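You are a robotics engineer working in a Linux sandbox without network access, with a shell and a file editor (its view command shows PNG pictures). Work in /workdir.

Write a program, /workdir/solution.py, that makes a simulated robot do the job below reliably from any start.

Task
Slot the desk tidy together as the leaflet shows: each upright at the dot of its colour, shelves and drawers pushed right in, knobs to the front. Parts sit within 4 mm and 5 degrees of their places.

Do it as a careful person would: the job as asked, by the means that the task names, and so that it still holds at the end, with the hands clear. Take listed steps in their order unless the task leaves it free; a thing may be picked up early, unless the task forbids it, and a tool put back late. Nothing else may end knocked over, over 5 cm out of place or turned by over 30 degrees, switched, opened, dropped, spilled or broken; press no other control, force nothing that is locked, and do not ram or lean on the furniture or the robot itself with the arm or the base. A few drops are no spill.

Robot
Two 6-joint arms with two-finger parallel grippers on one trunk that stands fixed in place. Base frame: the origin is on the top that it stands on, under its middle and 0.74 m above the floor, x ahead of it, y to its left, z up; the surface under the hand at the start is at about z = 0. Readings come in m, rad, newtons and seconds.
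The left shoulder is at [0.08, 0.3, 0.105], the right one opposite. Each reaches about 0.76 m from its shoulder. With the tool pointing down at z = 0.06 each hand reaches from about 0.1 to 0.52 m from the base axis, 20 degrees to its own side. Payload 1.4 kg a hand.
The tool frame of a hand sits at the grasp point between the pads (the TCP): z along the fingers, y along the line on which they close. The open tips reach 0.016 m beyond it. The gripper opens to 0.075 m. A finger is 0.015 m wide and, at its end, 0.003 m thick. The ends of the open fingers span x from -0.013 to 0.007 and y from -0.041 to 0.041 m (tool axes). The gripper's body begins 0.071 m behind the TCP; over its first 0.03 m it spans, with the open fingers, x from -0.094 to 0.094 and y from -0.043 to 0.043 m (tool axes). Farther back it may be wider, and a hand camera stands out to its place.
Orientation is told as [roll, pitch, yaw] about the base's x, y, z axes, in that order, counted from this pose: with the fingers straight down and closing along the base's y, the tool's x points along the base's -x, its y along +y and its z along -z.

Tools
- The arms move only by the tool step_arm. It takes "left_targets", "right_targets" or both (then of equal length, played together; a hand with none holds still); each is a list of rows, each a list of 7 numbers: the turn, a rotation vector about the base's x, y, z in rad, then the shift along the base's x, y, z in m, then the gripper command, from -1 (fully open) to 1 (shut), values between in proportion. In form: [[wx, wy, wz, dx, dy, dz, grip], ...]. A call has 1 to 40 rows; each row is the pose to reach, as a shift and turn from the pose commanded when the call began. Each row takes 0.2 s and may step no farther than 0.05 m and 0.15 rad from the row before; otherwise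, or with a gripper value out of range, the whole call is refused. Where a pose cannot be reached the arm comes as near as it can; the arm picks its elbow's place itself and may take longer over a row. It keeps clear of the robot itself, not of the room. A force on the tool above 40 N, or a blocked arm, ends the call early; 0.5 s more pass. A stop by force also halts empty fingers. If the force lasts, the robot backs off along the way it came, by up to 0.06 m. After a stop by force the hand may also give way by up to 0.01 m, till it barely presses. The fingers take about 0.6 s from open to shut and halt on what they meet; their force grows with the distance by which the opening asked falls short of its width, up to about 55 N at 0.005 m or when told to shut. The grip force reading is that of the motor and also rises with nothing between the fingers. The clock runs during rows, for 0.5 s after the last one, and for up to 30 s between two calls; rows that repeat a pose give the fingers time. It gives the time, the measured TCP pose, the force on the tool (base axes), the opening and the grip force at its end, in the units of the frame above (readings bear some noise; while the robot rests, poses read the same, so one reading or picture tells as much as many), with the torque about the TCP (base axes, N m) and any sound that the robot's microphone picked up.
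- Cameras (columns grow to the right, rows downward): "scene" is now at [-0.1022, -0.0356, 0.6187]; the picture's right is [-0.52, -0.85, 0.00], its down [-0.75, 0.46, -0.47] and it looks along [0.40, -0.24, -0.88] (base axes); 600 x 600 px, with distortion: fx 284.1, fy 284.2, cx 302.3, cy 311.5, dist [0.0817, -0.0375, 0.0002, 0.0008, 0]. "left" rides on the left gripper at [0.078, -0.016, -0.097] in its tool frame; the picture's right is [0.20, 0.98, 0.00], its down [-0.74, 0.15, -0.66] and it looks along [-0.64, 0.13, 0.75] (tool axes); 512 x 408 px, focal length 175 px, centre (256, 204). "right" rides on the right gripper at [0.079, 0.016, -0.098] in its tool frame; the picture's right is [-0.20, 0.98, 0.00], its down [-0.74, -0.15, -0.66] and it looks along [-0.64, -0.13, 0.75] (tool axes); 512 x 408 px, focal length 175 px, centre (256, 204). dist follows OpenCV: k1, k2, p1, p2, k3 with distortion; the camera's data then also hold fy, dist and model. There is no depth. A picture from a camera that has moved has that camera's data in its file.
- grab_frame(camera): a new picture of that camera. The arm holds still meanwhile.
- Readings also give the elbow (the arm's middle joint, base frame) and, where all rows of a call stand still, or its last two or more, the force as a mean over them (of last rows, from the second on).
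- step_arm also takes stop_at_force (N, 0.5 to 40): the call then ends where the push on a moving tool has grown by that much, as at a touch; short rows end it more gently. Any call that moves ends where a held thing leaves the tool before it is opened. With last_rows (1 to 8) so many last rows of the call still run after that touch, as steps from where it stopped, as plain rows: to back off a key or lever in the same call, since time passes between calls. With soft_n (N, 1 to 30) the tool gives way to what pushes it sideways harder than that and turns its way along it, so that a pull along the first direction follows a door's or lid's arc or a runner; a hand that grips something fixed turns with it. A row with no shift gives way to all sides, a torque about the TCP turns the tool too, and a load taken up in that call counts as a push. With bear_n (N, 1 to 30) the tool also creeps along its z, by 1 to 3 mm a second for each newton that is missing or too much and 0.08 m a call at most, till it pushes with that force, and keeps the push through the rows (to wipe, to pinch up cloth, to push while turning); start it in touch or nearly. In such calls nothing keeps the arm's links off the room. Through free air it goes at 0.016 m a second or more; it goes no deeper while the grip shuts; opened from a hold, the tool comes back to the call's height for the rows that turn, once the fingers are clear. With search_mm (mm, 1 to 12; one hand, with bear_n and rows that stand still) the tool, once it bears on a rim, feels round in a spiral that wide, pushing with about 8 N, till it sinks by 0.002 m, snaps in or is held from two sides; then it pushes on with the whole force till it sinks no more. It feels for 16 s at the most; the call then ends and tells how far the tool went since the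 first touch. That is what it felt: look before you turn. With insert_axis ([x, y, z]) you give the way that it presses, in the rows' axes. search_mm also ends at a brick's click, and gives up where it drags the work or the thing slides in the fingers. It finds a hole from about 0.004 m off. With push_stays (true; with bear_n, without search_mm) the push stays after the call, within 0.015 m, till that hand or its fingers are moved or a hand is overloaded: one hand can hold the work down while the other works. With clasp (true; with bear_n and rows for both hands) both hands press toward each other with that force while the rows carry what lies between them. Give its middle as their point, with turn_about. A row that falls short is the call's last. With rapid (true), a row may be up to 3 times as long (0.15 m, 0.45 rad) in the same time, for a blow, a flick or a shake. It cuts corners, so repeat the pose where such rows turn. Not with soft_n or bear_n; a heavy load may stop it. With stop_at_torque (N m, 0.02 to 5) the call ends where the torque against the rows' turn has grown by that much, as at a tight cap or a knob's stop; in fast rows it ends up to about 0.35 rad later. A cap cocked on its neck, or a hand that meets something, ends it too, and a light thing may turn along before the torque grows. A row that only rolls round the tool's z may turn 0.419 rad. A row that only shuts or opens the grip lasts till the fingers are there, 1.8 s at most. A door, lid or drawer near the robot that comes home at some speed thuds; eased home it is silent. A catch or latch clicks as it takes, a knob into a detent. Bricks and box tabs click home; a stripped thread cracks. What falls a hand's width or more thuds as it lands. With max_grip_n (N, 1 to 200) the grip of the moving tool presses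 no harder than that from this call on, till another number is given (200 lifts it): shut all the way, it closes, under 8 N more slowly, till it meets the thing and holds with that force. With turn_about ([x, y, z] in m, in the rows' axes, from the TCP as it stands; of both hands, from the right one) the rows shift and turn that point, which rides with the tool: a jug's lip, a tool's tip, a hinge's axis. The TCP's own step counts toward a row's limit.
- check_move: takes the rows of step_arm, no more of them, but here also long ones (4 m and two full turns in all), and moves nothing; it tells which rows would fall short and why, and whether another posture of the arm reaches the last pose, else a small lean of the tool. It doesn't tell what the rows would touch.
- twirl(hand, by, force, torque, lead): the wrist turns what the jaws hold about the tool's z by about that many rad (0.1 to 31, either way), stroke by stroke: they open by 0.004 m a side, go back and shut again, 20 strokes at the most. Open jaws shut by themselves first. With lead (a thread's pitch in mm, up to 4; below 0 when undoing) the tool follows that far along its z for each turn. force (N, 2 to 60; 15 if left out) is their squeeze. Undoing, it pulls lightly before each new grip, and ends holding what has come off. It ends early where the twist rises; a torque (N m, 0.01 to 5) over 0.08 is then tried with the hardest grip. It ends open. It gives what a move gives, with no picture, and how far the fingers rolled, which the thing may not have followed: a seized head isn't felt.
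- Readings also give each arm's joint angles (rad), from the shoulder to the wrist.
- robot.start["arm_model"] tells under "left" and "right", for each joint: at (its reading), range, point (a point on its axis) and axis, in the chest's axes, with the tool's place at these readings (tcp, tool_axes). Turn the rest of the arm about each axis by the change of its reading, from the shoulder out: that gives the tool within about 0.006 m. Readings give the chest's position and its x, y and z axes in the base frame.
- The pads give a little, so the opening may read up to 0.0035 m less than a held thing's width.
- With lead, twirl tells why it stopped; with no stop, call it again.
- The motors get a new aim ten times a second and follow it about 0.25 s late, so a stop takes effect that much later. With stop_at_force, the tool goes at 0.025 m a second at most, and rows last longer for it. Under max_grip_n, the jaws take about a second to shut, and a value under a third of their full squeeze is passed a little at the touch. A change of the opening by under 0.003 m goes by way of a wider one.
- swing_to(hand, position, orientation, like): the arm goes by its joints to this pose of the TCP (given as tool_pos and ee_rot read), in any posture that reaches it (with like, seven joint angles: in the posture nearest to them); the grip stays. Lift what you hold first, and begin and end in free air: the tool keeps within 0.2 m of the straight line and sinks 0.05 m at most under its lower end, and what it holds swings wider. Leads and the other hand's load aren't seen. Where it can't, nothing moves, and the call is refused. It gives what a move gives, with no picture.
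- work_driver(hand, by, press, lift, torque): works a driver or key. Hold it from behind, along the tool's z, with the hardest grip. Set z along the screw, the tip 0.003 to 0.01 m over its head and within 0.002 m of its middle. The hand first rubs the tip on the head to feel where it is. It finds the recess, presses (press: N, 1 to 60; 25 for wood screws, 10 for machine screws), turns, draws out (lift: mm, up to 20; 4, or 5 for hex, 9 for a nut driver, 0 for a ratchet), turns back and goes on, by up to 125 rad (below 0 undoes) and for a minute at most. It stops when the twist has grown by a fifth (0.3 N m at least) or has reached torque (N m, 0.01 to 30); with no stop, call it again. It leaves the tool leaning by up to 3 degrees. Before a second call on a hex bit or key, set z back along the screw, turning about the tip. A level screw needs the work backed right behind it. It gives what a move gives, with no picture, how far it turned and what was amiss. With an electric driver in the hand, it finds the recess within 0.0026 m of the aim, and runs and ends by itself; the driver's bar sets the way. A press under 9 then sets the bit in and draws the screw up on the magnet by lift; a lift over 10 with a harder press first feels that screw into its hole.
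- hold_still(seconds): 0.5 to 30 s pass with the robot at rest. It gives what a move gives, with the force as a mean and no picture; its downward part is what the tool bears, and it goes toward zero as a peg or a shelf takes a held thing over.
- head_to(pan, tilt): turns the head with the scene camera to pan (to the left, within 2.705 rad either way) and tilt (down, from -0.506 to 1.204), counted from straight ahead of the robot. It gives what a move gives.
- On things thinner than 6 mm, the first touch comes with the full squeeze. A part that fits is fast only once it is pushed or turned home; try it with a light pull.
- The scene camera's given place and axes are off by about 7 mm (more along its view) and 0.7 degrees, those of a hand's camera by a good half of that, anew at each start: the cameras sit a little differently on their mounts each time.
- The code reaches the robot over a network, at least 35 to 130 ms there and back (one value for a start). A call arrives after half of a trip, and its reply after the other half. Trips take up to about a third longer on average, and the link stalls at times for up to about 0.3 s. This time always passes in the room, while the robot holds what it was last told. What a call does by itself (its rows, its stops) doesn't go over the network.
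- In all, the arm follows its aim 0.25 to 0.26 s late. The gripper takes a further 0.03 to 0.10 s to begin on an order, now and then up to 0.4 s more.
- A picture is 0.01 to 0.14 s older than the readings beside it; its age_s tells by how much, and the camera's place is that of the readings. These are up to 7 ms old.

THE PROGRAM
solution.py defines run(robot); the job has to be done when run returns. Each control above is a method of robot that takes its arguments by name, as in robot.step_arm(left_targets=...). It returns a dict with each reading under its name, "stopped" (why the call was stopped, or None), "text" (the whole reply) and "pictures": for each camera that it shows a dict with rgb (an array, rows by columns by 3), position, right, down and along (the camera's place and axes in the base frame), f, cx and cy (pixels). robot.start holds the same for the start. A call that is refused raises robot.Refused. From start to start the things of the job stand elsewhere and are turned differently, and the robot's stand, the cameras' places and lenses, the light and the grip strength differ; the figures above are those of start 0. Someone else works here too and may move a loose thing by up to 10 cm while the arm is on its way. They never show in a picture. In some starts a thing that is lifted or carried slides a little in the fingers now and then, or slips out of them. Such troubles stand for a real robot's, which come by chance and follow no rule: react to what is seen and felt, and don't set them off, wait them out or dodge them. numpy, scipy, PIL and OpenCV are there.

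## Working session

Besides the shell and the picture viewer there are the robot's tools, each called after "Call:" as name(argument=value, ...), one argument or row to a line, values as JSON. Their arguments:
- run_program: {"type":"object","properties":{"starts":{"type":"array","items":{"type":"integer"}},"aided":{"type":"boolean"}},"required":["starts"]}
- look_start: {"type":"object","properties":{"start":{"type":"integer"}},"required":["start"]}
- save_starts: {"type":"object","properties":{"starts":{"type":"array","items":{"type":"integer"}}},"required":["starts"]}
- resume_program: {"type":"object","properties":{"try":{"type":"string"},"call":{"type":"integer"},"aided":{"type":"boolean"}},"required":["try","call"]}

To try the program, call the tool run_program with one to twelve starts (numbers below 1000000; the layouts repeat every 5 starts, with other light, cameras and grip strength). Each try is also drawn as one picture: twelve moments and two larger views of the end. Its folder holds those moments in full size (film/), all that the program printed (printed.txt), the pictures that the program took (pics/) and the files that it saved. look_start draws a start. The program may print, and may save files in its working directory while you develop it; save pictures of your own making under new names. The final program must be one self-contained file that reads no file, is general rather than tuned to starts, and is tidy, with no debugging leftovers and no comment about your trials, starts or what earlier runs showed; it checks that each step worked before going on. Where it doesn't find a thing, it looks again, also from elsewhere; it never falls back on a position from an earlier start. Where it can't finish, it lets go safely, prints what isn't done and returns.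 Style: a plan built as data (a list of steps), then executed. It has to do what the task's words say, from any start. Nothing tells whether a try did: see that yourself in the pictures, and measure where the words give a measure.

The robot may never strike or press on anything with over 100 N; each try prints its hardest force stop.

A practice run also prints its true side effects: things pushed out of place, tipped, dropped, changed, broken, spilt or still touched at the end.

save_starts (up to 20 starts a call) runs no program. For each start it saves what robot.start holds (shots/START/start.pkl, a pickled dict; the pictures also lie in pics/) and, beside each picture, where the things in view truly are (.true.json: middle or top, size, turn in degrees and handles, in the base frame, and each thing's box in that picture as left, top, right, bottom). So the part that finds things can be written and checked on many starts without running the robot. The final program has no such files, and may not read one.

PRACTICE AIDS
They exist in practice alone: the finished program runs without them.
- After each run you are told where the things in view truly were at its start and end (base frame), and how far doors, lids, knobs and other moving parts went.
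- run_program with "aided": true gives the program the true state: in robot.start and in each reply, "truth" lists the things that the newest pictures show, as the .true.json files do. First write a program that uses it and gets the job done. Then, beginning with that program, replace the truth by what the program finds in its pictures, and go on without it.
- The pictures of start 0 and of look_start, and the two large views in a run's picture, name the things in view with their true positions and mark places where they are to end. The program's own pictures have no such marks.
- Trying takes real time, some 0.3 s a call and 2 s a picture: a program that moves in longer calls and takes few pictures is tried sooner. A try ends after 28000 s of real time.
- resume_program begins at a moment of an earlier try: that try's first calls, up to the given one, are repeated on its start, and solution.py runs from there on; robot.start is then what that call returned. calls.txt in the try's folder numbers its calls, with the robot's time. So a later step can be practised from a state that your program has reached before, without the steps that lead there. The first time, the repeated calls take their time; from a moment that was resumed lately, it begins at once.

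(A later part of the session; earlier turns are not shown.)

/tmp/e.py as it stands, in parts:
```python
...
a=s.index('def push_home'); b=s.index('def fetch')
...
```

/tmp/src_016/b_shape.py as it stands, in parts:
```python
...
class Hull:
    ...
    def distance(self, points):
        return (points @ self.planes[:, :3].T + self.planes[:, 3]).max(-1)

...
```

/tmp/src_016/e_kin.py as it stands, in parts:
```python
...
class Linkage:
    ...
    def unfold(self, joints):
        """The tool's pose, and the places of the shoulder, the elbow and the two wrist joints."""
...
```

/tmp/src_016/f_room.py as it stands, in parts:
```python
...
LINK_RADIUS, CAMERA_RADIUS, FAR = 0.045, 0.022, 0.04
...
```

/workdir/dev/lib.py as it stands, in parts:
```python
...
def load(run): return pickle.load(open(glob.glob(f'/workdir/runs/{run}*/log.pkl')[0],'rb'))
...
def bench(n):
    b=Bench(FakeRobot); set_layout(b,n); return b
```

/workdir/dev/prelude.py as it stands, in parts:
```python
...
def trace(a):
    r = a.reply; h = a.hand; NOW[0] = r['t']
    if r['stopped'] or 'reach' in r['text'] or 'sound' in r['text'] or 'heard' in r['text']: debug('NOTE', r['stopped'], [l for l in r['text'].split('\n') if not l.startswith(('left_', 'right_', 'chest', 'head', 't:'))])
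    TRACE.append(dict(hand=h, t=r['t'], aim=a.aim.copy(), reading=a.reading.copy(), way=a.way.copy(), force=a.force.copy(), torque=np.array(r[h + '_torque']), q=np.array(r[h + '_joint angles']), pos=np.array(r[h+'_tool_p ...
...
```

View /workdir/runs/018_start12/film.png

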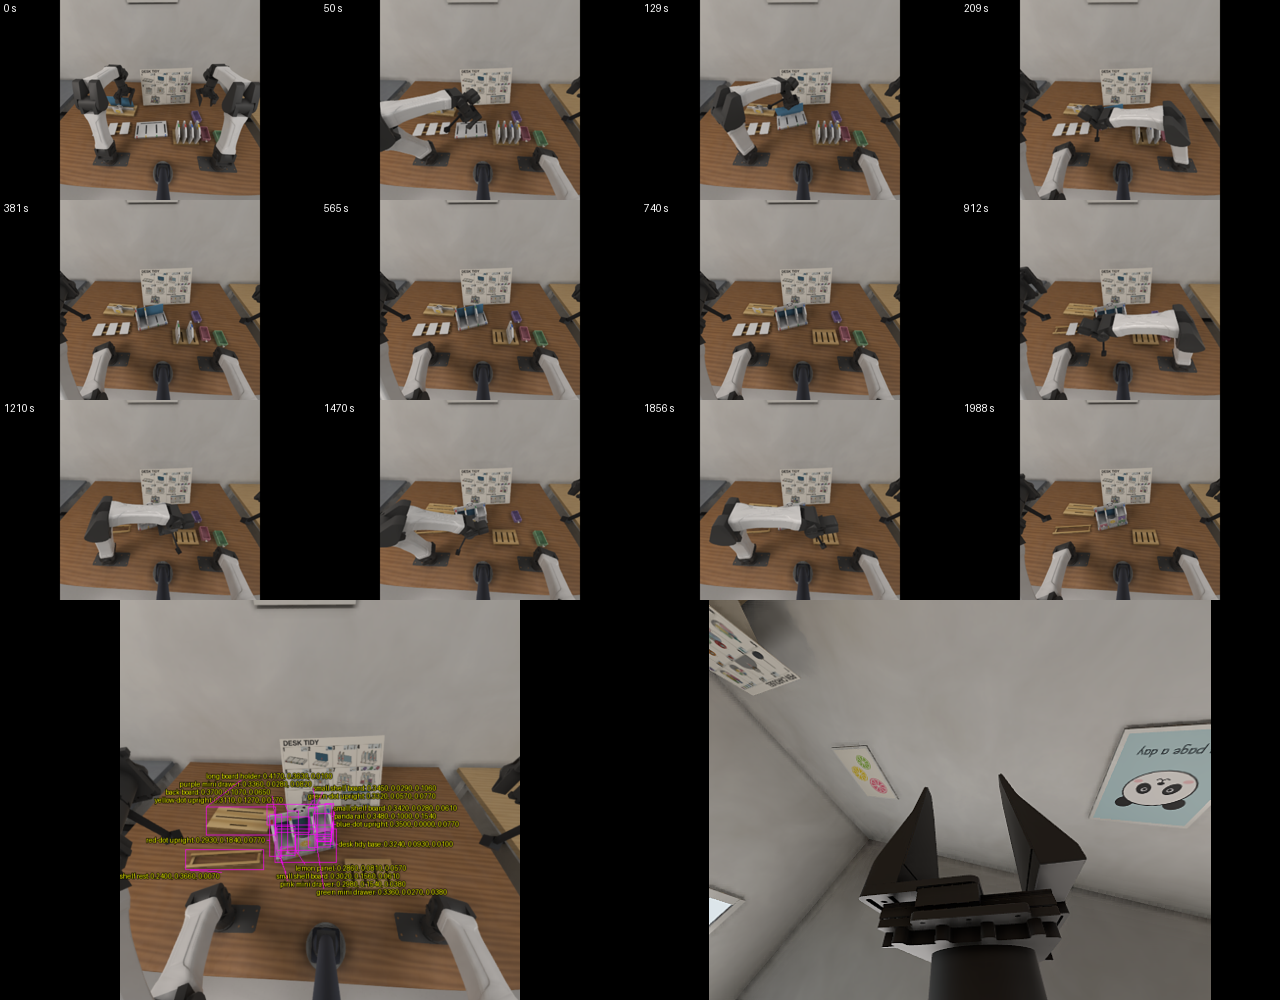

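View /workdir/runs/018_start14/film.png

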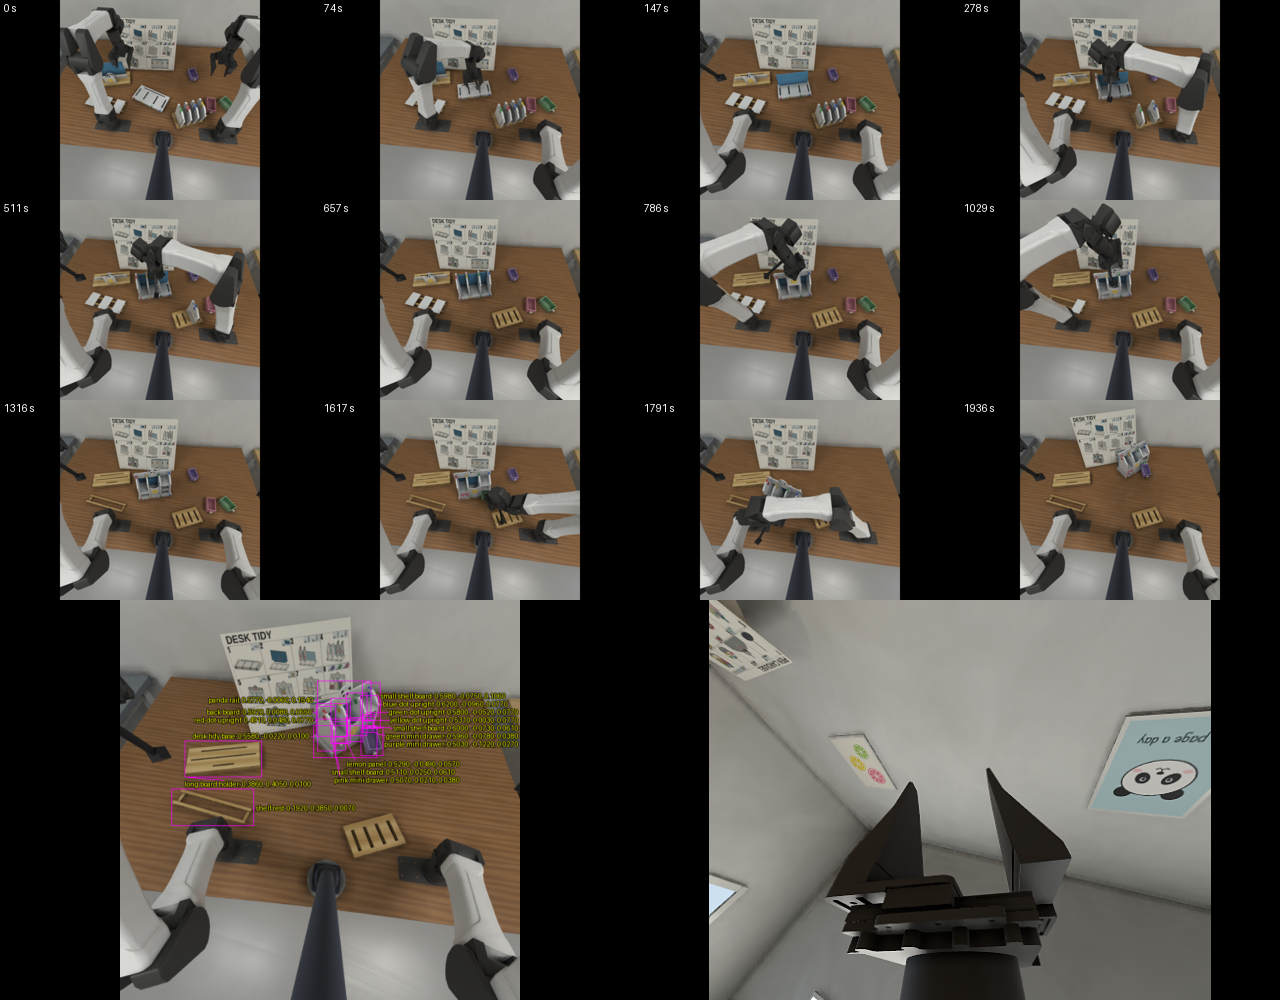

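```bash
cd /workdir; for r in 11 12 13 14 20; do echo $r $(stat -c %y runs/018_start$r/state0.pkl | cut -c12-19) $(stat -c %y runs/018_start$r/debug.txt | cut -c12-19); done; awk '/STEP 14/{o=1} o' runs/018_start14/debug.txt | grep -vE "settle|candidate|find head|learn|offsets \[.*seen \[0|  held" | sed 's/\[ */[/g; s/ *\]/]/g; s/  */ /g' | cut -c1-190 | head -150
```

```text
11 01:13:05 02:11:52
12 01:13:01 01:58:11
13 01:13:26 01:57:43
14 01:13:00 01:58:22
20 01:13:04 01:16:00
1659.3 STEP 14 push in the purple drawer 
1659.3 hold push in the purple drawer purple drawer right 0 56 0.24
1661.3 travel right 0.025 2 0.64 [0.29 0.28 1.68 0.75 1.57 -0.01]
1667.7 find right purple drawer 0.07 268 [2.6 2.28 0.9 0.16 -0.07 0.05]
1667.7 locate purple drawer 0.73 [510.39 -118.93 -3.51 0.59 -0.5 -72.47]
1667.7 PLACED purple drawer [510.39 -118.93 -3.51 0.59 -0.5 -72.47] [484.09 -172.54 0. 0. 0. -72.78]
1667.7 find right purple drawer 0.72 186 [0.12 4.38 -4.17 -0.41 -0.1 0.3]
1667.7 offsets [0.67 0.04 0.28 0.36 1.07 -1.09] place [510.68 -118.38 -72.22] seen [0.12 -0.59 -2.25 -0.23 -0.05 0.03]
1667.7 hold push in the purple drawer purple drawer right 0 56 0.24
1667.7 travel right 0.025 2 0.14 [0.4 0.45 1.45 0.81 1.61 0.08]
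1671.2 find right purple drawer 0.75 237 [0.68 -0.61 -1.91 -0.21 -0.09 -0.67]
1671.2 offsets [0.67 -0.04 0.25 0.38 1.05 -1.12] place [510.68 -118.65 -72.6] seen [0.33 -0.35 -1.14 -0.13 -0.07 -0.26]
1673.0 find right purple drawer 0.71 237 [-0.74 0.07 -1.57 -0.14 -0.08 -0.37]
1673.0 offsets [0.66 -0.1 0.24 0.4 1.03 -1.14] place [510.68 -118.31 -72.74] seen [-0.41 0.02 -1.08 -0.09 -0.07 -0.22]
1677.8 gripped purple drawer [1.21 -0.85 -0.28 -0.06 0.17 0.01] 0.0481
1681.9 travel right 0.025 2 0.47 [1.25 -0.03 2.05 0.78 2. 0.82]
1687.3 find right base 0.03 777 [3.71 -0.96 -1.61 -0.12 -0.24 -0.63]
1687.3 locate base 0.23 [219.79 137.19 0.95 1.24 -0.99 -115.8]
1687.3 TROUBLE the base is not under the hand
1687.3 travel right 0.025 3 0.93 [-0.4 -1. 1.9 0.67 1.57 0.]
1700.2 locate base 0.67 [233.84 144.51 0.4 -0.42 0.09 -111.47]
1700.2 PLACED base [233.84 144.51 0.4 -0.42 0.09 -111.47] [322.68 92.53 0. 0. 0. -75.05]
1700.2 travel right 0.025 3 1.26 [1.66 0.66 1.11 1.46 2.08 2.]
1715.7 find right base 0.56 776 [2.42 -4.41 6.65 -0.42 -0.01 0.21]
1715.7 locate base 0.07 [260.17 235.15 0.43 -0.04 -0.73 -174.85]
1715.7 offsets [0.55 0.06 0.24 0.28 1.1 -1.09] place [234.74 144.87 -111.47] seen [1.6 -2.95 5.77 -0.35 0.01 0.09]
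1715.7 == tuck purple drawer 0 [1 1 1]
1722.2 find right base 0.56 730 [1.42 -0.22 6.06 -0.35 0.04 -0.19]
1722.2 locate base 0.13 [286.4 253.63 4.21 1.08 0.23 -8.65]
1722.2 offsets [0.58 0.21 0.24 0.18 1.15 -1.05] place [234.64 144.87 -111.51] seen [1.05 -0.29 5.17 -0.29 0.04 -0.15]
1729.0 find right base 0.56 805 [0.34 -0.17 5.2 -0.4 0.2 -0.21]
1729.0 locate base 0.1 [256.52 220.15 2.66 -0.23 0.13 -7.5]
1729.0 offsets [0.62 0.33 0.27 0.11 1.2 -1.02] place [234.59 144.9 -111.55] seen [0.24 -0.23 4.38 -0.33 0.16 -0.16]
1729.0 tuck trouble the right arm cannot reach there
1733.9 == tuck purple drawer 1 [-1 1 1]
1733.9 tuck trouble the right arm cannot reach there
1736.5 == tuck purple drawer 2 [1 1 1]
1741.6 find right base 0.56 748 [0.12 -0.1 5.21 -0.34 0.21 -0.11]
1741.6 locate base 0.12 [292.86 237.03 -0.12 0.54 0.09 -4.55]
1741.6 offsets [0.64 0.46 0.3 0.05 1.23 -0.97] place [234.73 144.72 -111.67] seen [-0.03 -0.3 4.31 -0.28 0.17 -0.01]
1748.2 find right base 0.56 794 [-0.28 -0.65 4.28 -0.32 0.17 0.01]
1748.2 locate base 0.1 [254.09 221.5 2.91 -0.27 0.44 -7.39]
1748.2 offsets [0.65 0.56 0.33 -0.01 1.26 -0.93] place [234.77 144.83 -111.7] seen [-0.17 -0.55 3.52 -0.26 0.13 0.02]
1748.2 tuck trouble the right arm cannot reach there
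1753.0 == tuck purple drawer 3 [-1 1 1]
1753.0 tuck trouble the right arm cannot reach there
1755.7 == tuck purple drawer 4 [1 1 1]
1760.7 find right base 0.55 750 [0.47 -0.9 2.94 -0.28 0.1 -0.06]
1760.7 locate base 0.1 [255.51 219.94 0.18 -0.51 0.09 -7.88]
1760.7 offsets [0.65 0.64 0.35 -0.05 1.29 -0.91] place [234.53 144.59 -111.78] seen [0.14 -0.64 2.42 -0.23 0.07 0.02]
1767.7 find right base 0.56 754 [0.53 -0.35 1.48 -0.2 -0.16 0.16]
1767.7 locate base 0.08 [238.3 222.36 -0.06 0.08 0.07 -8.37]
1767.7 offsets [0.66 0.69 0.36 -0.09 1.33 -0.87] place [234.64 144.74 -111.75] seen [0.52 -0.33 1.23 -0.17 -0.13 0.1]
1767.7 tuck trouble the right arm cannot reach there
1772.6 == tuck purple drawer 5 [-1 1 1]
1772.6 tuck trouble the right arm cannot reach there
1775.3 == tuck purple drawer 6 [1 1 1]
1780.7 find right base 0.55 742 [0.52 -0.17 2.39 -0.19 0.02 0.]
1780.7 locate base 0.09 [253.87 218.93 0.38 -0.47 0.44 -8.53]
1780.7 offsets [0.66 0.75 0.37 -0.13 1.36 -0.84] place [234.68 144.53 -111.77] seen [0.28 -0.23 1.98 -0.16 0.01 0.01]
1788.0 find right base 0.57 781 [0.2 -2. 1.31 -0.18 -0.09 0.3]
1788.0 locate base 0.14 [292.63 255.66 -1.23 0.12 0.15 -172.41]
1788.0 offsets [0.65 0.79 0.38 -0.17 1.39 -0.81] place [234.29 144.87 -111.68] seen [0.26 -1.31 1.07 -0.15 -0.08 0.18]
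1788.0 tuck trouble the right arm cannot reach there
1793.0 == tuck purple drawer 7 [-1 1 1]
1793.0 tuck trouble the right arm cannot reach there
1795.7 TROUBLE the purple drawer does not go in
1795.7 travel right 0.025 4 1.31 [-0.4 -1. 1.9 0.67 1.57 0.]
1810.0 travel right 0.025 4 1.26 [1.66 0.67 1.11 1.46 2.09 2.01]
1824.3 find right base 0.55 783 [0.17 -2.83 1.36 -0.13 -0.03 -0.11]
1824.3 locate base 0.09 [286.32 224.59 -3.24 -0.12 -0.17 -6.22]
1824.3 offsets [0.59 0.79 0.45 -0.23 1.42 -0.87] place [234.62 145.2 -111.49] seen [0.23 -1.92 1.19 -0.09 -0.04 -0.07]
1824.3 == tuck purple drawer 0 [1 1 1]
1831.2 find right base 0.56 737 [-0.24 -1.19 0.99 -0.15 0.05 -0.1]
1831.2 locate base 0.09 [238.97 223.05 -1.11 0.03 0.12 -7.54]
1831.2 offsets [0.58 0.81 0.48 -0.25 1.45 -0.88] place [234.53 145.33 -111.52] seen [-0.14 -0.88 0.82 -0.12 0.03 -0.07]
1838.5 find right base 0.56 726 [-0.37 0.61 1.37 -0.22 0.16 -0.26]
1838.5 locate base 0.08 [240.7 222.87 -0.76 0.78 -0.15 -8.5]
1838.5 offsets [0.61 0.84 0.5 -0.26 1.47 -0.89] place [234.56 145.35 -111.54] seen [-0.28 0.42 1.1 -0.18 0.13 -0.19]
1838.5 tuck trouble the right arm cannot reach there
1843.4 == tuck purple drawer 1 [-1 1 1]
1843.4 tuck trouble the right arm cannot reach there
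1846.3 == tuck purple drawer 2 [1 1 1]
1851.4 find right base 0.56 775 [-0.34 1.05 1.62 -0.1 0.03 -0.15]
1851.4 locate base 0.08 [251.81 218.12 1.25 -0.1 0.53 -5.]
1851.4 offsets [0.64 0.88 0.52 -0.29 1.48 -0.88] place [235.15 145.5 -111.63] seen [-0. 0.43 1.31 -0.09 0.02 -0.05]
1858.5 find right base 0.57 776 [0.34 -0.52 -0.35 -0.14 -0.12 0.02]
1858.5 locate base 0.13 [286.64 252.48 1.32 -0.08 -0.72 -174.01]
1858.5 offsets [0.64 0.88 0.52 -0.3 1.51 -0.87] place [235.16 145.58 -111.63] seen [0.31 -0.4 -0.28 -0.11 -0.1 0.02]
1858.5 tuck trouble the right arm cannot reach there
1863.1 == tuck purple drawer 3 [-1 1 1]
1863.1 tuck trouble the right arm cannot reach there
1865.8 == tuck purple drawer 4 [1 1 1]
1871.1 find right base 0.57 777 [0.57 -1.32 0.92 -0.14 -0.01 0.13]
1871.1 locate base 0.09 [237.46 223.9 -0.52 0.8 0.16 -7.37]
1871.1 offsets [0.63 0.91 0.53 -0.32 1.53 -0.86] place [234.64 145.45 -111.57] seen [0.22 -0.74 0.75 -0.12 -0.01 0.05]
1878.1 find right base 0.58 761 [0.23 -0.68 -0.07 -0.05 -0.06 0.13]
1878.1 locate base 0.14 [277.11 252.76 4.06 -0.74 -0.6 -173.68]
1878.1 offsets [0.63 0.92 0.53 -0.33 1.55 -0.85] place [234.5 145.51 -111.52] seen [0.18 -0.44 -0.05 -0.04 -0.05 0.07]
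1878.1 tuck trouble the right arm cannot reach there
1882.6 == tuck purple drawer 5 [-1 1 1]
1882.6 tuck trouble the right arm cannot reach there
1885.3 == tuck purple drawer 6 [1 1 1]
1890.5 find right base 0.57 751 [-0.03 -0.35 1.12 -0.08 0.06 0.1]
1890.5 locate base 0.14 [275.92 244.91 4.16 -0.75 0.34 -178.29]
1890.5 offsets [0.62 0.94 0.54 -0.34 1.55 -0.84] place [234.43 145.47 -111.45] seen [-0.08 -0.25 0.9 -0.07 0.05 0.03]
1897.4 find right base 0.58 761 [0.21 -0.65 0.63 -0.06 -0.02 0.16]
1897.4 locate base 0.08 [237.97 226.6 -1.4 0.54 0.38 -6.]
1897.4 offsets [0.62 0.96 0.55 -0.36 1.57 -0.83] place [234.29 145.51 -111.39] seen [0.16 -0.43 0.5 -0.05 -0.02 0.09]
1897.4 tuck trouble the right arm cannot reach there
1901.9 == tuck purple drawer 7 [-1 1 1]
1901.9 tuck trouble the right arm cannot reach there
1904.6 travel right 0.025 4 0.79 [0.4 0.46 1.62 0.61 1.62 0.08]
1906.8 NOTE None ['right hand out of reach, approached as far as the arm can: row 3 (row 3: the arm would meet the other arm; short by 0.015 m and 0.017 rad)', "right joints allow a turn abo
1928.1 find right purple drawer 0.32 234 [-0.88 -3.14 -1.33 -0.23 0.25 -1.05]
1928.1 locate purple drawer 0.37 [503.19 -123.39 -4.1 0.74 -0.18 -79.48]
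1928.1 travel right 0.025 2 0.74 [-0.4 -1. 1.9 0.67 1.57 0.]
```

```bash
cd /workdir; ls runs/018_start14/film; ls runs/018_start14/pics | tail -40 | tr '\n' ' '; cat src/f_room.py; awk '/STEP 13/{o=1} /STEP 14/{p=1} o&&!(p&&++n>40)' runs/018_start14/debug.txt | grep -E "find head|STEP|travel|PLACED" | tail -24 | cut -c1-160
```

```text
00_0s.png
01_74s.png
02_147s.png
03_278s.png
04_511s.png
05_657s.png
06_786s.png
07_1029s.png
08_1316s.png
09_1617s.png
10_1791s.png
11_1936s.png
903_right.json 903_right.png 905_scene.json 905_scene.png 908_right.json 908_right.png 910_right.json 910_right.png 912_right.json 912_right.png 919_right.json 919_right.png 921_right.json 921_right.png 924_scene.json 924_scene.png 927_right.json 927_right.png 932_right.json 932_right.png 937_right.json 937_right.png 946_right.json 946_right.png 951_right.json 951_right.png 960_right.json 960_right.png 965_right.json 965_right.png 974_right.json 974_right.png 979_right.json 979_right.png 987_scene.json 987_scene.png 990_right.json 990_right.png 995_right.json 995_right.png # ---------------------------------------------------------------- the things on the table, and ways round them

class Thing:
    """Something that stands on the table, sits in another thing or is held by an arm.

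    seat is its pose in its carrier, or as the last picture showed it; place is the best guess from all
    pictures of where it stands on the table.
    """

    def __init__(self, name, shape):
        self.name, self.shape = name, shape
        self.carrier, self.seat, self.place = None, None, None

    def put(self, carrier, seat):
        self.carrier, self.seat = carrier, seat
        self.place = flattened(seat) if carrier is None else None

    def correct(self, amounts):
        if self.place is not None:
            self.put(None, screw(self.twists @ amounts) @ self.place)

    @property
    def twists(self):
        return freedom(self.place, (1, 1, 0), (0, 0, 1))

    @property
    def pose(self):
        return self.seat if self.carrier is None else self.carrier.pose @ self.seat

    @property
    def root(self):
        return self.carrier.root if isinstance(self.carrier, Thing) else self

    @property
    def body(self):
        return self.shape, self.pose

    @property
    def obstacle(self):
        return self.shape.hull, self.pose


def rod(first, last, radius):
    """A hull round a straight stretch."""
    ball = np.r_[np.eye(3), -np.eye(3), grid(*[(-0.6, 0.6)] * 3)] * radius
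    return Hull(np.r_[first + ball, last + ball])


LINK_RADIUS, CAMERA_RADIUS, FAR = 0.045, 0.022, 0.04
TRUNK = [rod(0 * Z, 0.04 * Z, 0.06), rod(0.04 * Z, np.array([-0.12, 0, 0.6]), 0.04)]
LEAFLET_ZONE = Hull(np.array([(x, y, z) for x, z in ((0.505, 0), (0.6, 0.27), (0.8, 0.27), (0.8, 0)) for y in (-1, 1)]))
WALL = Hull(grid((0.72, 0.9), (-1.5, 1.5), (0, 1.5)))
FIXTURES = [(hull, np.eye(4)) for hull in TRUNK + [LEAFLET_ZONE, WALL]]


@cache
def gripper_skin(opening_mm):
    """Points all over the fingers and the gripper's body, in the tool's frame."""
    return np.concatenate([Hull(lump).dots((7 if lump[:, 2].min() > -0.07 else 16) * MM)
                           for lump in gripper_lumps(opening_mm * MM)])


def least_gaps(points, radius, obstacles):
    """For each row of points with their radii: the least distance to any of some (hull, pose) pairs."""
    gaps, radius = np.full(len(points), FAR), np.broadcast_to(radius, points.shape[1])
    by_axis = np.ascontiguousarray(np.moveaxis(points, -1, 0), np.float32)
    reach = (radius + FAR).astype(np.float32)
    for hull, pose in obstacles:
        corners, inside = apply(pose, hull.corners).astype(np.float32), True
        for values, low, high in zip(by_axis, corners.min(0), corners.max(0)):
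            inside = inside & (values > low - reach) & (values < high + reach)
        row, point = np.nonzero(inside)
        if len(row):
            np.minimum.at(gaps, row, hull.distance(apply(inverse(pose), points[row, point])) - radius[point])
    return gaps


class Sweep:
    """How near an arm, with its fingers at some opening and its load, comes to the table and some obstacles."""

    def __init__(self, arm, obstacles, opening, load=()):
        self.link, self.obstacles = arm.link, obstacles
        skin = [gripper_skin(round(opening / MM))] + [apply(seat, shape.hull.dots(12 * MM)) for shape, seat in load]
        stalk = np.linspace(arm.mount[:3, 3], (-0.02, 0, -0.13), 4)
        self.skin = np.concatenate(skin + [stalk])
        self.radius = np.r_[np.zeros(len(self.skin) - 4), [CAMERA_RADIUS] * 4, [LINK_RADIUS] * 13]

    def gaps(self, joints):
        """The least distance for each row of joint angles."""
        pose, places = self.link.unfold(joints)
        steps = np.linspace(0, 1, 6)[:, None]
        points = np.concatenate([self.skin @ pose[:, :3, :3].transpose(0, 2, 1) + pose[:, None, :3, 3],
                                 places[:, :1] + steps[1:] * (places[:, 1:2] - places[:, :1]),
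                                 places[:, 1:2] + steps * (places[:, 2:3] - places[:, 1:2]),
                                 places[:, 3:], (places[:, 2:3] + places[:, 3:]) / 2], axis=1)
        own = least_gaps(points[:, :len(self.skin)], self.radius[:len(self.skin)], [(self.link.column, np.eye(4))])
        return np.min([least_gaps(points, self.radius, self.obstacles), own,
                       (points[..., 2] - self.radius).min(1) + 2 * MM], axis=0)

    def exits(self, joints):
        """Joint angles on straight lines out from a pose: up, and along the gap between the fingers."""
        pose = self.link.pose(joints)
        along = cross(pose[:3, 1], Z)
        poses = [shift(*far * (ahead * along + up * Z)) @ pose @ spin(y=far * lean)
                 for ahead, up in ((0, 1), (1, 0.1), (-1, 0.1), (0.7, 0.7), (-0.7, 0.7))
                 for far in (0.04, 0.1) for lean in (-3, 0, 3)]
        joints = self.link.joints(np.array(poses))
        return joints[leeway(joints) > 0]


class Route:
    """A search for a way through joint space that keeps a margin, or near its ends as much as they have."""

    def __init__(self, sweep, first, last, margin):
        self.sweep, self.ends, self.margin = sweep, np.array([first, last]), margin
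        self.end_gaps = sweep.gaps(self.ends)
        self.random = np.random.default_rng(0)

    def is_free(self, joints):
        spare = norm((joints[:, None] - self.ends) * JOINT_LEVER) * 0.08 + self.end_gaps - 3 * MM
        return self.sweep.gaps(joints) >= np.minimum(spare.min(1), self.margin)

    def joins(self, first, last):
        line = np.linspace(first, last, 2 + int(np.abs(last - first) @ JOINT_LEVER / 0.02))
        return self.is_free(line[2::5]).all() and self.is_free(line).all() if len(line) > 8 else self.is_free(line).all()

    def grow(self, tree):
        """Adds free branches to a tree, which is a list of ways from its root."""
        tips, count = np.array([way[-1] for way in tree]), 24
        chosen = self.random.integers(len(tree))
        line = self.ends[0] + self.random.uniform(0, 1, (count, 1)) * (self.ends[1] - self.ends[0])
        aims = np.r_[line + self.random.normal((0, -0.3, -0.2, -0.2, 0, 0), (0.4, 0.4, 0.4, 0.6, 0.3, 0.4), (count, 6)),
                     self.sweep.exits(tips[chosen])[::1 if len(tree) == 1 else 2]]
        parents = norm((aims[:, None] - tips) * JOINT_LEVER).argmin(1)
        parents[count:] = chosen
        steps = np.clip(aims, JOINT_RANGE[0] + 0.04, JOINT_RANGE[1] - 0.04) - tips[parents]
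        steps *= np.minimum(1, 0.2 / (np.abs(steps) @ JOINT_LEVER + 1e-9))[:, None]
        lines = tips[parents, None] + np.linspace(0.1, 1, 10)[:, None] * steps[:, None]
        reached = self.is_free(lines.reshape(-1, 6)).reshape(-1, 10).cumprod(1).sum(1)
        grown = [tree[parent] + [line[free - 1]] for parent, line, free in zip(parents, lines, reached) if free > 2]
        tree += grown
        return grown

    def shortened(self, way):
        for _ in range(3):
            points = [*np.linspace(way[:-1], way[1:], 3, endpoint=False, axis=1).reshape(-1, 6), way[-1]]
            way, here = [points[0]], 0
            while here < len(points) - 1:
                here = next((k for k in range(len(points) - 1, here + 1, -1) if self.joins(points[here], points[k])), here + 1)
                way.append(points[here])
            way = way[::-1]
        return way[::-1]

    def corners(self, rounds):
        """The corners of a free way, or None."""
        if self.joins(*self.ends):
            return self.ends
        trees = [[[end]] for end in self.ends]
        for side in islice(cycle((0, 1)), rounds):
            grown, others = self.grow(trees[side]), trees[1 - side]
            tips = np.array([way[-1] for way in others])
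            for near in [grown[index] for index in self.random.permutation(len(grown))[:8]]:
                far = others[np.argmin(norm((tips - near[-1]) * JOINT_LEVER) + self.random.uniform(0, 0.15, len(tips)))]
                if self.joins(near[-1], far[-1]):
                    return self.shortened((near + far[::-1])[::1 - 2 * side])
        debug("route failed", self.margin, self.end_gaps, [len(tree) for tree in trees], *self.ends)
        return None


1529.2 STEP 13 push in the mint drawer 
1529.2 find head base 0.62 896 [-0.12 -0.24  0.6   0.03  0.05 -0.18]
1529.2 find head shelf rest 0.86 179 [-0.45  0.41 -0.06  0.01 -0.01 -0.05]
1529.2 find head long holder 0.86 181 [-0.25  0.15 -0.44 -0.02 -0.02 -0.02]
1529.2 find head short holder 0.84 159 [-0.08 -0.14 -0.28 -0.02  0.02 -0.02]
1529.2 find head mint drawer 0.87 169 [ 0.22  0.09  0.01  0.01 -0.01  0.  ]
1529.2 find head purple drawer 0.83 125 [ 0.29  0.23 -0.38 -0.03  0.    0.01]
1531.2 travel right 0.025 2 0.41 [-0.68 -0.38  2.28  1.12  1.15 -1.27]
1548.8 travel right 0.025 5 1.06 [1.26 0.01 2.2  0.58 2.   0.83]
1602.7 travel right 0.025 2 0.17 [1.11 0.17 1.54 1.26 1.77 0.83]
1609.7 travel right 0.025 3 0.59 [ 1.23 -0.23  2.57 -0.02  1.9   0.3 ]
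1642.5 travel right 0.025 2 0.54 [1.24 0.03 1.57 1.23 2.   0.91]
1648.2 travel right 0.025 2 0.84 [-0.4  -1.    1.9   0.67  1.57  0.  ]
1659.3 STEP 14 push in the purple drawer 
1659.3 find head base 0.62 940 [ 0.19  0.66  0.43  0.02  0.05 -0.01]
1659.3 find head shelf rest 0.86 179 [-0.27  0.29 -0.09  0.   -0.01 -0.01]
1659.3 find head long holder 0.86 181 [-0.1   0.09 -0.45 -0.02 -0.02 -0.  ]
1659.3 find head short holder 0.84 159 [-0.05 -0.1  -0.3  -0.02  0.02  0.01]
1659.3 find head purple drawer 0.82 125 [ 0.27  0.15 -0.36 -0.02  0.   -0.07]
1661.3 travel right 0.025 2 0.64 [ 0.29  0.28  1.68  0.75  1.57 -0.01]
1667.7 PLACED purple drawer [ 510.39 -118.93   -3.51    0.59   -0.5   -72.47] [ 484.09 -172.54    0.      0.      0.    -72.78]
1667.7 travel right 0.025 2 0.14 [0.4  0.45 1.45 0.81 1.61 0.08]
```

```bash
cd /workdir; cat src/e_kin.py; grep -h "NOTE" runs/01[4-8]*/debug.txt | sed 's/.*NOTE//; s/[0-9.]\+/N/g' | cut -c1-150 | sort | uniq -c | sort -rn | head; cat > dev/c2.py <<'EOF'
exec(open('/workdir/dev/lib.py').read())
DEBUG=open('/dev/null','w')
b=bench(0); A={a.hand:a for a in b.arms}
def parts(arm,q):
    pose,places=arm.link.unfold(q)
    pts=np.stack([places[2],places[3],(pose@arm.mount)[:3,3],pose[:3,3]])
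    trunk=np.hypot(pts[:,0]+0.22*np.maximum(pts[:,2]-0.04,0),pts[:,1])-0.04
    r=np.array((LINK_RADIUS,LINK_RADIUS,CAMERA_RADIUS,0.03))
    return np.r_[trunk-r,arm.link.column.distance(pts)-r]*1000
ok=[]
for f in sorted(glob.glob('/workdir/runs/01[4-8]*/trace.pkl')):
    seen=None
    for e in pickle.load(open(f,'rb')):
        p=parts(A[e['hand']],e['reading'])
        if "robot's body" in e['text']:
            if seen is None or abs(seen-e['reading']).max()>.03: print(f[14:25],round(e['t']),e['hand'],'BLOCK at',p.round(0),'aim',parts(A[e['hand']],e['aim']).round(0),e['reading'].round(2))
            seen=e['reading']
        else: ok.append(np.r_[p,e['reading']])
ok=np.array(ok)
for k in range(8): i=np.argsort(ok[:,k])[:1]; print(k,np.percentile(ok[:,k],[0,.1,1,5]).round(0),ok[i,8:].round(2))
EOF
cd dev; python3 c2.py
```

```text
# ---------------------------------------------------------------- the arm's geometry

JOINT_RANGE = np.array([[-2.583, -1.536, 0.035, -1.536, 0.035, -2.06], [3.019, 2.06, 3.054, 1.536, 3.107, 2.06]])
JOINT_LEVER = np.array([0.4, 0.45, 0.4, 0.28, 0.22, 0.12])
TOOL_DOWN = np.diag([-1.0, 1.0, -1.0])
UPPER_ARM, FOREARM, WRIST_DROP = 0.264, np.array([0.245, 0.0, 0.06]), 0.074
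TOOL_FROM_WRIST = np.array([0.044, 0.0, 0.1662])


def about(axis, angles):
    """Rotation matrices about one of the three axes."""
    first, second = (axis + 1) % 3, (axis + 2) % 3
    matrix = np.zeros(np.shape(angles) + (3, 3))
    matrix[..., axis, axis] = 1
    matrix[..., first, first] = matrix[..., second, second] = np.cos(angles)
    matrix[..., second, first] = np.sin(angles)
    matrix[..., first, second] = -np.sin(angles)
    return matrix


class Linkage:
    """Six joint angles to a tool pose and back, for one or many at a time."""

    def __init__(self, hand):
        self.side = 1 if hand == "left" else -1
        self.foot = np.array([0.06, 0.3 * self.side, 0.105])
        self.column = Hull(grid((-0.09, 0.055), (-0.055, 0.055), (-0.105, 0.035)) + self.foot)

    def unfold(self, joints):
        """The tool's pose, and the places of the shoulder, the elbow and the two wrist joints."""
        q = np.moveaxis(np.asarray(joints), -1, 0)
        swung = about(2, -self.side * q[0])
        wrist = swung @ about(1, q[1] + q[2] + q[3] - np.pi)
        places = [self.foot + 0.02 * swung[..., 0]]
        places.append(places[-1] + UPPER_ARM * (swung @ about(1, q[1]))[..., 2])
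        places.append(places[-1] + swung @ about(1, q[1] + q[2] - np.pi / 2) @ FOREARM)
        places.append(places[-1] - WRIST_DROP * wrist[..., 2])
        pose = np.zeros(q.shape[1:] + (4, 4))
        pose[..., :3, :3] = wrist @ about(0, self.side * (q[4] - np.pi / 2)) @ about(2, self.side * q[5]) @ TOOL_DOWN
        pose[..., :3, 3] = places[-1] + pose[..., :3, :3] @ TOOL_FROM_WRIST
        pose[..., 3, 3] = 1
        return pose, np.stack(places, axis=-2)

    def pose(self, joints):
        return self.unfold(joints)[0]

    def twists(self, joints):
        """How the hand moves for a small turn of each joint (columns)."""
        change = (self.pose(joints + 1e-6 * np.eye(6)) @ inverse(self.pose(joints)) - np.eye(4)) / 1e-6
        return change[:, [0, 1, 2, 2, 0, 1], [3, 3, 3, 1, 2, 0]].T

    def joints(self, pose):
        """The joint angles of a pose; not-a-number where the arm is too short."""
        wrist = pose[..., :3, 3] - pose[..., :3, :3] @ TOOL_FROM_WRIST - self.foot
        swing = np.arctan2(wrist[..., 1], wrist[..., 0])
        local = about(2, -swing) @ pose[..., :3, :3] @ TOOL_DOWN
        pitch = np.arctan2(local[..., 0, 2], local[..., 2, 2])
        out = norm(wrist[..., :2]) - 0.02 + WRIST_DROP * np.sin(pitch)
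        up = wrist[..., 2] + WRIST_DROP * np.cos(pitch)
        span, lower = np.hypot(out, up), norm(FOREARM)
        with np.errstate(invalid="ignore"):
            shoulder = np.arctan2(out, up) - np.arccos((UPPER_ARM ** 2 + span ** 2 - lower ** 2) / (2 * UPPER_ARM * span))
            elbow = np.arccos((span ** 2 - UPPER_ARM ** 2 - lower ** 2) / (2 * UPPER_ARM * lower))
        elbow = elbow + np.arctan2(FOREARM[2], FOREARM[0])
        return np.stack([-self.side * swing, shoulder, elbow, pitch + np.pi - shoulder - elbow,
                         np.pi / 2 - self.side * np.arcsin(np.clip(local[..., 1, 2], -1, 1)),
                         self.side * np.arctan2(local[..., 1, 0], local[..., 1, 1])], axis=-1)

    def eased(self, pose, room=0.06):
        """The pose, leaned outward about its tool point as little as gives the joints some room."""
        outward = (pose[:3, 3] - self.foot) * (1, 1, 0)
        axis = cross(outward, Z) / norm(outward)
        poses = np.array([frame(turn(axis * lean * DEG) @ pose[:3, :3], pose[:3, 3]) for lean in range(21)])
        return poses[np.argmax(np.minimum(leeway(self.joints(poses)), room))]


def leeway(joints):
    """How far the nearest joint is from the end of its travel or the arm from full stretch, in rad."""
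    room = np.minimum(joints - JOINT_RANGE[0], JOINT_RANGE[1] - joints)
    room[..., 2] = np.minimum(room[..., 2], joints[..., 2] - 0.5)
    return np.nan_to_num(room.min(-1), nan=-1.0)


     18  None ["right hand out of reach, approached as far as the arm can: row N (row N: the arm would meet the robot's body; short by N m and N rad)", "right
      2  None ['left hand out of reach, approached as far as the arm can: row N (row N: joint N at its end (N is at the shoulder); short by N m and N rad)', "
      1  None ['right hand out of reach, approached as far as the arm can: row N (row N: the arm would meet the other arm; short by N m and N rad)', "right jo
0 [ 48.  55.  78. 100.] [[1.56 0.46 1.7  0.52 2.37 1.  ]]
1 [55. 59. 71. 94.] [[ 1.4   0.05  2.47 -0.54  1.73  0.19]]
2 [ 7. 20. 41. 63.] [[1.44 0.25 1.9  0.43 1.89 0.68]]
3 [ 78.  83.  96. 138.] [[ 1.46 -0.33  2.11  1.11  1.93  1.04]]
4 [ 65.  71.  83. 110.] [[ 1.22 -0.25  2.56  0.56  2.59  1.3 ]]
5 [32. 38. 52. 82.] [[-1.02 -0.37  2.51  1.12  0.96 -1.83]]
6 [ 4.  6. 25. 58.] [[-1.11 -0.46  2.49  0.97  1.43 -0.65]]
7 [26. 30. 45. 73.] [[ 1.19 -0.81  2.16  1.3   2.    0.71]]
```

```bash
cd /workdir; python3 - <<'EOF'
import pickle,numpy as np
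np.set_printoptions(precision=2,suppress=True,linewidth=170)
for e in pickle.load(open('runs/018_start14/trace.pkl','rb')):
    if 1676<e['t']<1701 or e['t']>1900: print(round(e['t'],1),e['hand'],e['pos'],e['force'])
EOF
for r in 11 12 13 14; do echo == $r; grep -E "TROUBLE|trouble|PLACED|route failed" runs/018_start$r/debug.txt | awk '$1>60' | sed 's/\[ */[/g; s/ *\]/]/g; s/  */ /g' | cut -c1-150 | head -30; done
```

```text
1676.4 right [ 0.48 -0.13  0.02] [ 0.4 -0.2  1.1]
1677.8 right [ 0.48 -0.13  0.02] [-0.8 -0.5  2.9]
1679.4 right [ 0.47 -0.13  0.03] [-1.1 -1.3 -2.9]
1680.9 right [ 0.48 -0.13  0.04] [ 0.9 -0.3 -2.5]
1681.9 right [ 0.48 -0.13  0.05] [ 0.3  0.1 -2.3]
1687.3 right [ 0.2  -0.02  0.09] [1.7 2.  0.8]
1698.8 right [ 0.24 -0.37  0.4 ] [ 0.6 -0.6 -2. ]
1700.2 right [ 0.23 -0.37  0.41] [ 0.5  0.6 -2. ]
1900.3 right [0.08 0.14 0.09] [ 0.4 -1.4 -1.8]
1901.9 right [0.07 0.15 0.09] [ 0.9 -6.  -3.3]
1902.9 right [0.07 0.15 0.09] [0.2 0.2 0.6]
1904.6 right [0.06 0.16 0.09] [ 0.3 -6.2 -2.3]
1906.8 right [0.07 0.17 0.1 ] [-1.3  4.9  0.5]
1910.5 right [ 0.48 -0.13  0.05] [3.1 1.6 0.2]
1911.8 right [ 0.48 -0.13  0.05] [ 4.2  1.9 -0.3]
1913.0 right [ 0.48 -0.13  0.05] [3.3 1.4 0.1]
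1914.0 right [ 0.48 -0.13  0.04] [ 1.3 -0.2  1.2]
1915.2 right [ 0.48 -0.13  0.05] [-2.5 -1.4 -1.2]
1917.4 right [ 0.48 -0.13  0.04] [-2.  -1.6  7.5]
1918.4 right [ 0.48 -0.13  0.04] [-3.5 -2.8 -0.9]
1919.4 right [ 0.48 -0.13  0.05] [-0.9 -0.9 -1.5]
1920.4 right [ 0.48 -0.13  0.05] [1.9 0.9 0.7]
1922.8 right [ 0.48 -0.13  0.04] [-6.1 -2.9 11.6]
1923.8 right [ 0.48 -0.13  0.04] [-4.1 -2.   7.3]
1926.3 right [ 0.48 -0.13  0.04] [ 1.1 -0.3 -0.5]
1928.1 right [ 0.48 -0.12  0.06] [ 0.1  0.7 -2. ]
1936.0 right [ 0.23 -0.36  0.41] [0.1 0.4 1.3]
== 11
 178.6 PLACED short holder [329.89 -111.56 12.23 4.15 -0.84 -71.04] [326.54 -133.32 0. 0. 0. -65.6]
 206.0 TROUBLE the base is not under the hand
 216.8 PLACED short holder [325.42 -132.7 1.5 0.01 0.18 -65.64] [300.61 -130.46 0. 0. 0. -68.24]
 228.1 PLACED base [298.37 137.9 -1.32 0.79 0.58 -47.72] [324.49 138.69 0. 0. 0. -44.62]
 295.2 PLACED base [322.17 132.88 0.87 -0.18 0.16 -42.78] [292.38 128.32 0. 0. 0. -44.19]
 303.6 PLACED short holder [289.87 -135.62 -1.82 -1.18 0.14 -67.27] [326.2 -133.23 0. 0. 0. -65.68]
 326.1 PLACED base [290.85 131.34 -0.81 -0.19 -0.04 -43.98] [322.94 133.2 0. 0. 0. -42.84]
 404.4 PLACED base [321.73 132.8 0.87 -0.34 0.1 -42.89] [291. 131.21 0. 0. 0. -43.69]
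 404.4 PLACED short holder [324.98 -132.73 1.86 -0. 0.18 -65.85] [293.07 -131.2 0. 0. 0. -66.64]
 415.1 PLACED short holder [291.12 -134.27 -0.6 -0.79 0.11 -66.16] [325.87 -133.41 0. 0. 0. -65.81]
 434.3 TROUBLE the base is not under the hand
 443.5 PLACED short holder [324.72 -132.88 1.21 0.15 0.25 -65.24] [293.31 -132.28 0. 0. 0. -66.26]
 452.1 PLACED base [288.25 133.95 -0.82 0.32 0.44 -43.25] [322.22 133.59 0. 0. 0. -42.91]
 573.0 PLACED base [321.26 132.5 1.2 -0.12 0.1 -43.04] [291.3 132.49 0. 0. 0. -43.69]
 585.3 PLACED short holder [290.63 -131.95 -0.32 0.07 -0.15 -65.64] [325.51 -133.87 0. 0. 0. -65.22]
 607.0 PLACED base [288.48 135.18 0.25 0.03 0.15 -43.47] [321.83 132.84 0. 0. 0. -43.04]
 660.1 PLACED base [321.01 132.25 1.07 -0.18 0.15 -43.24] [289.63 134.22 0. 0. 0. -43.47]
 660.1 PLACED short holder [325.15 -133.43 -0.19 -0.06 -0.13 -65.51] [291.28 -131.37 0. 0. 0. -65.59]
 738.9 PLACED base [289.65 135.36 -0.46 0.42 0.39 -43.51] [321.55 133.66 0. 0. 0. -43.31]
 749.6 PLACED base [321.09 132.71 1.09 -0.06 0.02 -43.34] [290.62 131.64 0. 0. 0. -43.38]
2073.4 TROUBLE the purple drawer does not go in
== 12
== 13
== 14
1667.7 PLACED purple drawer [510.39 -118.93 -3.51 0.59 -0.5 -72.47] [484.09 -172.54 0. 0. 0. -72.78]
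1687.3 TROUBLE the base is not under the hand
1700.2 PLACED base [233.84 144.51 0.4 -0.42 0.09 -111.47] [322.68 92.53 0. 0. 0. -75.05]
1729.0 tuck trouble the right arm cannot reach there
1733.9 tuck trouble the right arm cannot reach there
1748.2 tuck trouble the right arm cannot reach there
1753.0 tuck trouble the right arm cannot reach there
1767.7 tuck trouble the right arm cannot reach there
1772.6 tuck trouble the right arm cannot reach there
1788.0 tuck trouble the right arm cannot reach there
1793.0 tuck trouble the right arm cannot reach there
1795.7 TROUBLE the purple drawer does not go in
1838.5 tuck trouble the right arm cannot reach there
1843.4 tuck trouble the right arm cannot reach there
1858.5 tuck trouble the right arm cannot reach there
1863.1 tuck trouble the right arm cannot reach there
1878.1 tuck trouble the right arm cannot reach there
1882.6 tuck trouble the right arm cannot reach there
1897.4 tuck trouble the right arm cannot reach there
1901.9 tuck trouble the right arm cannot reach there
```

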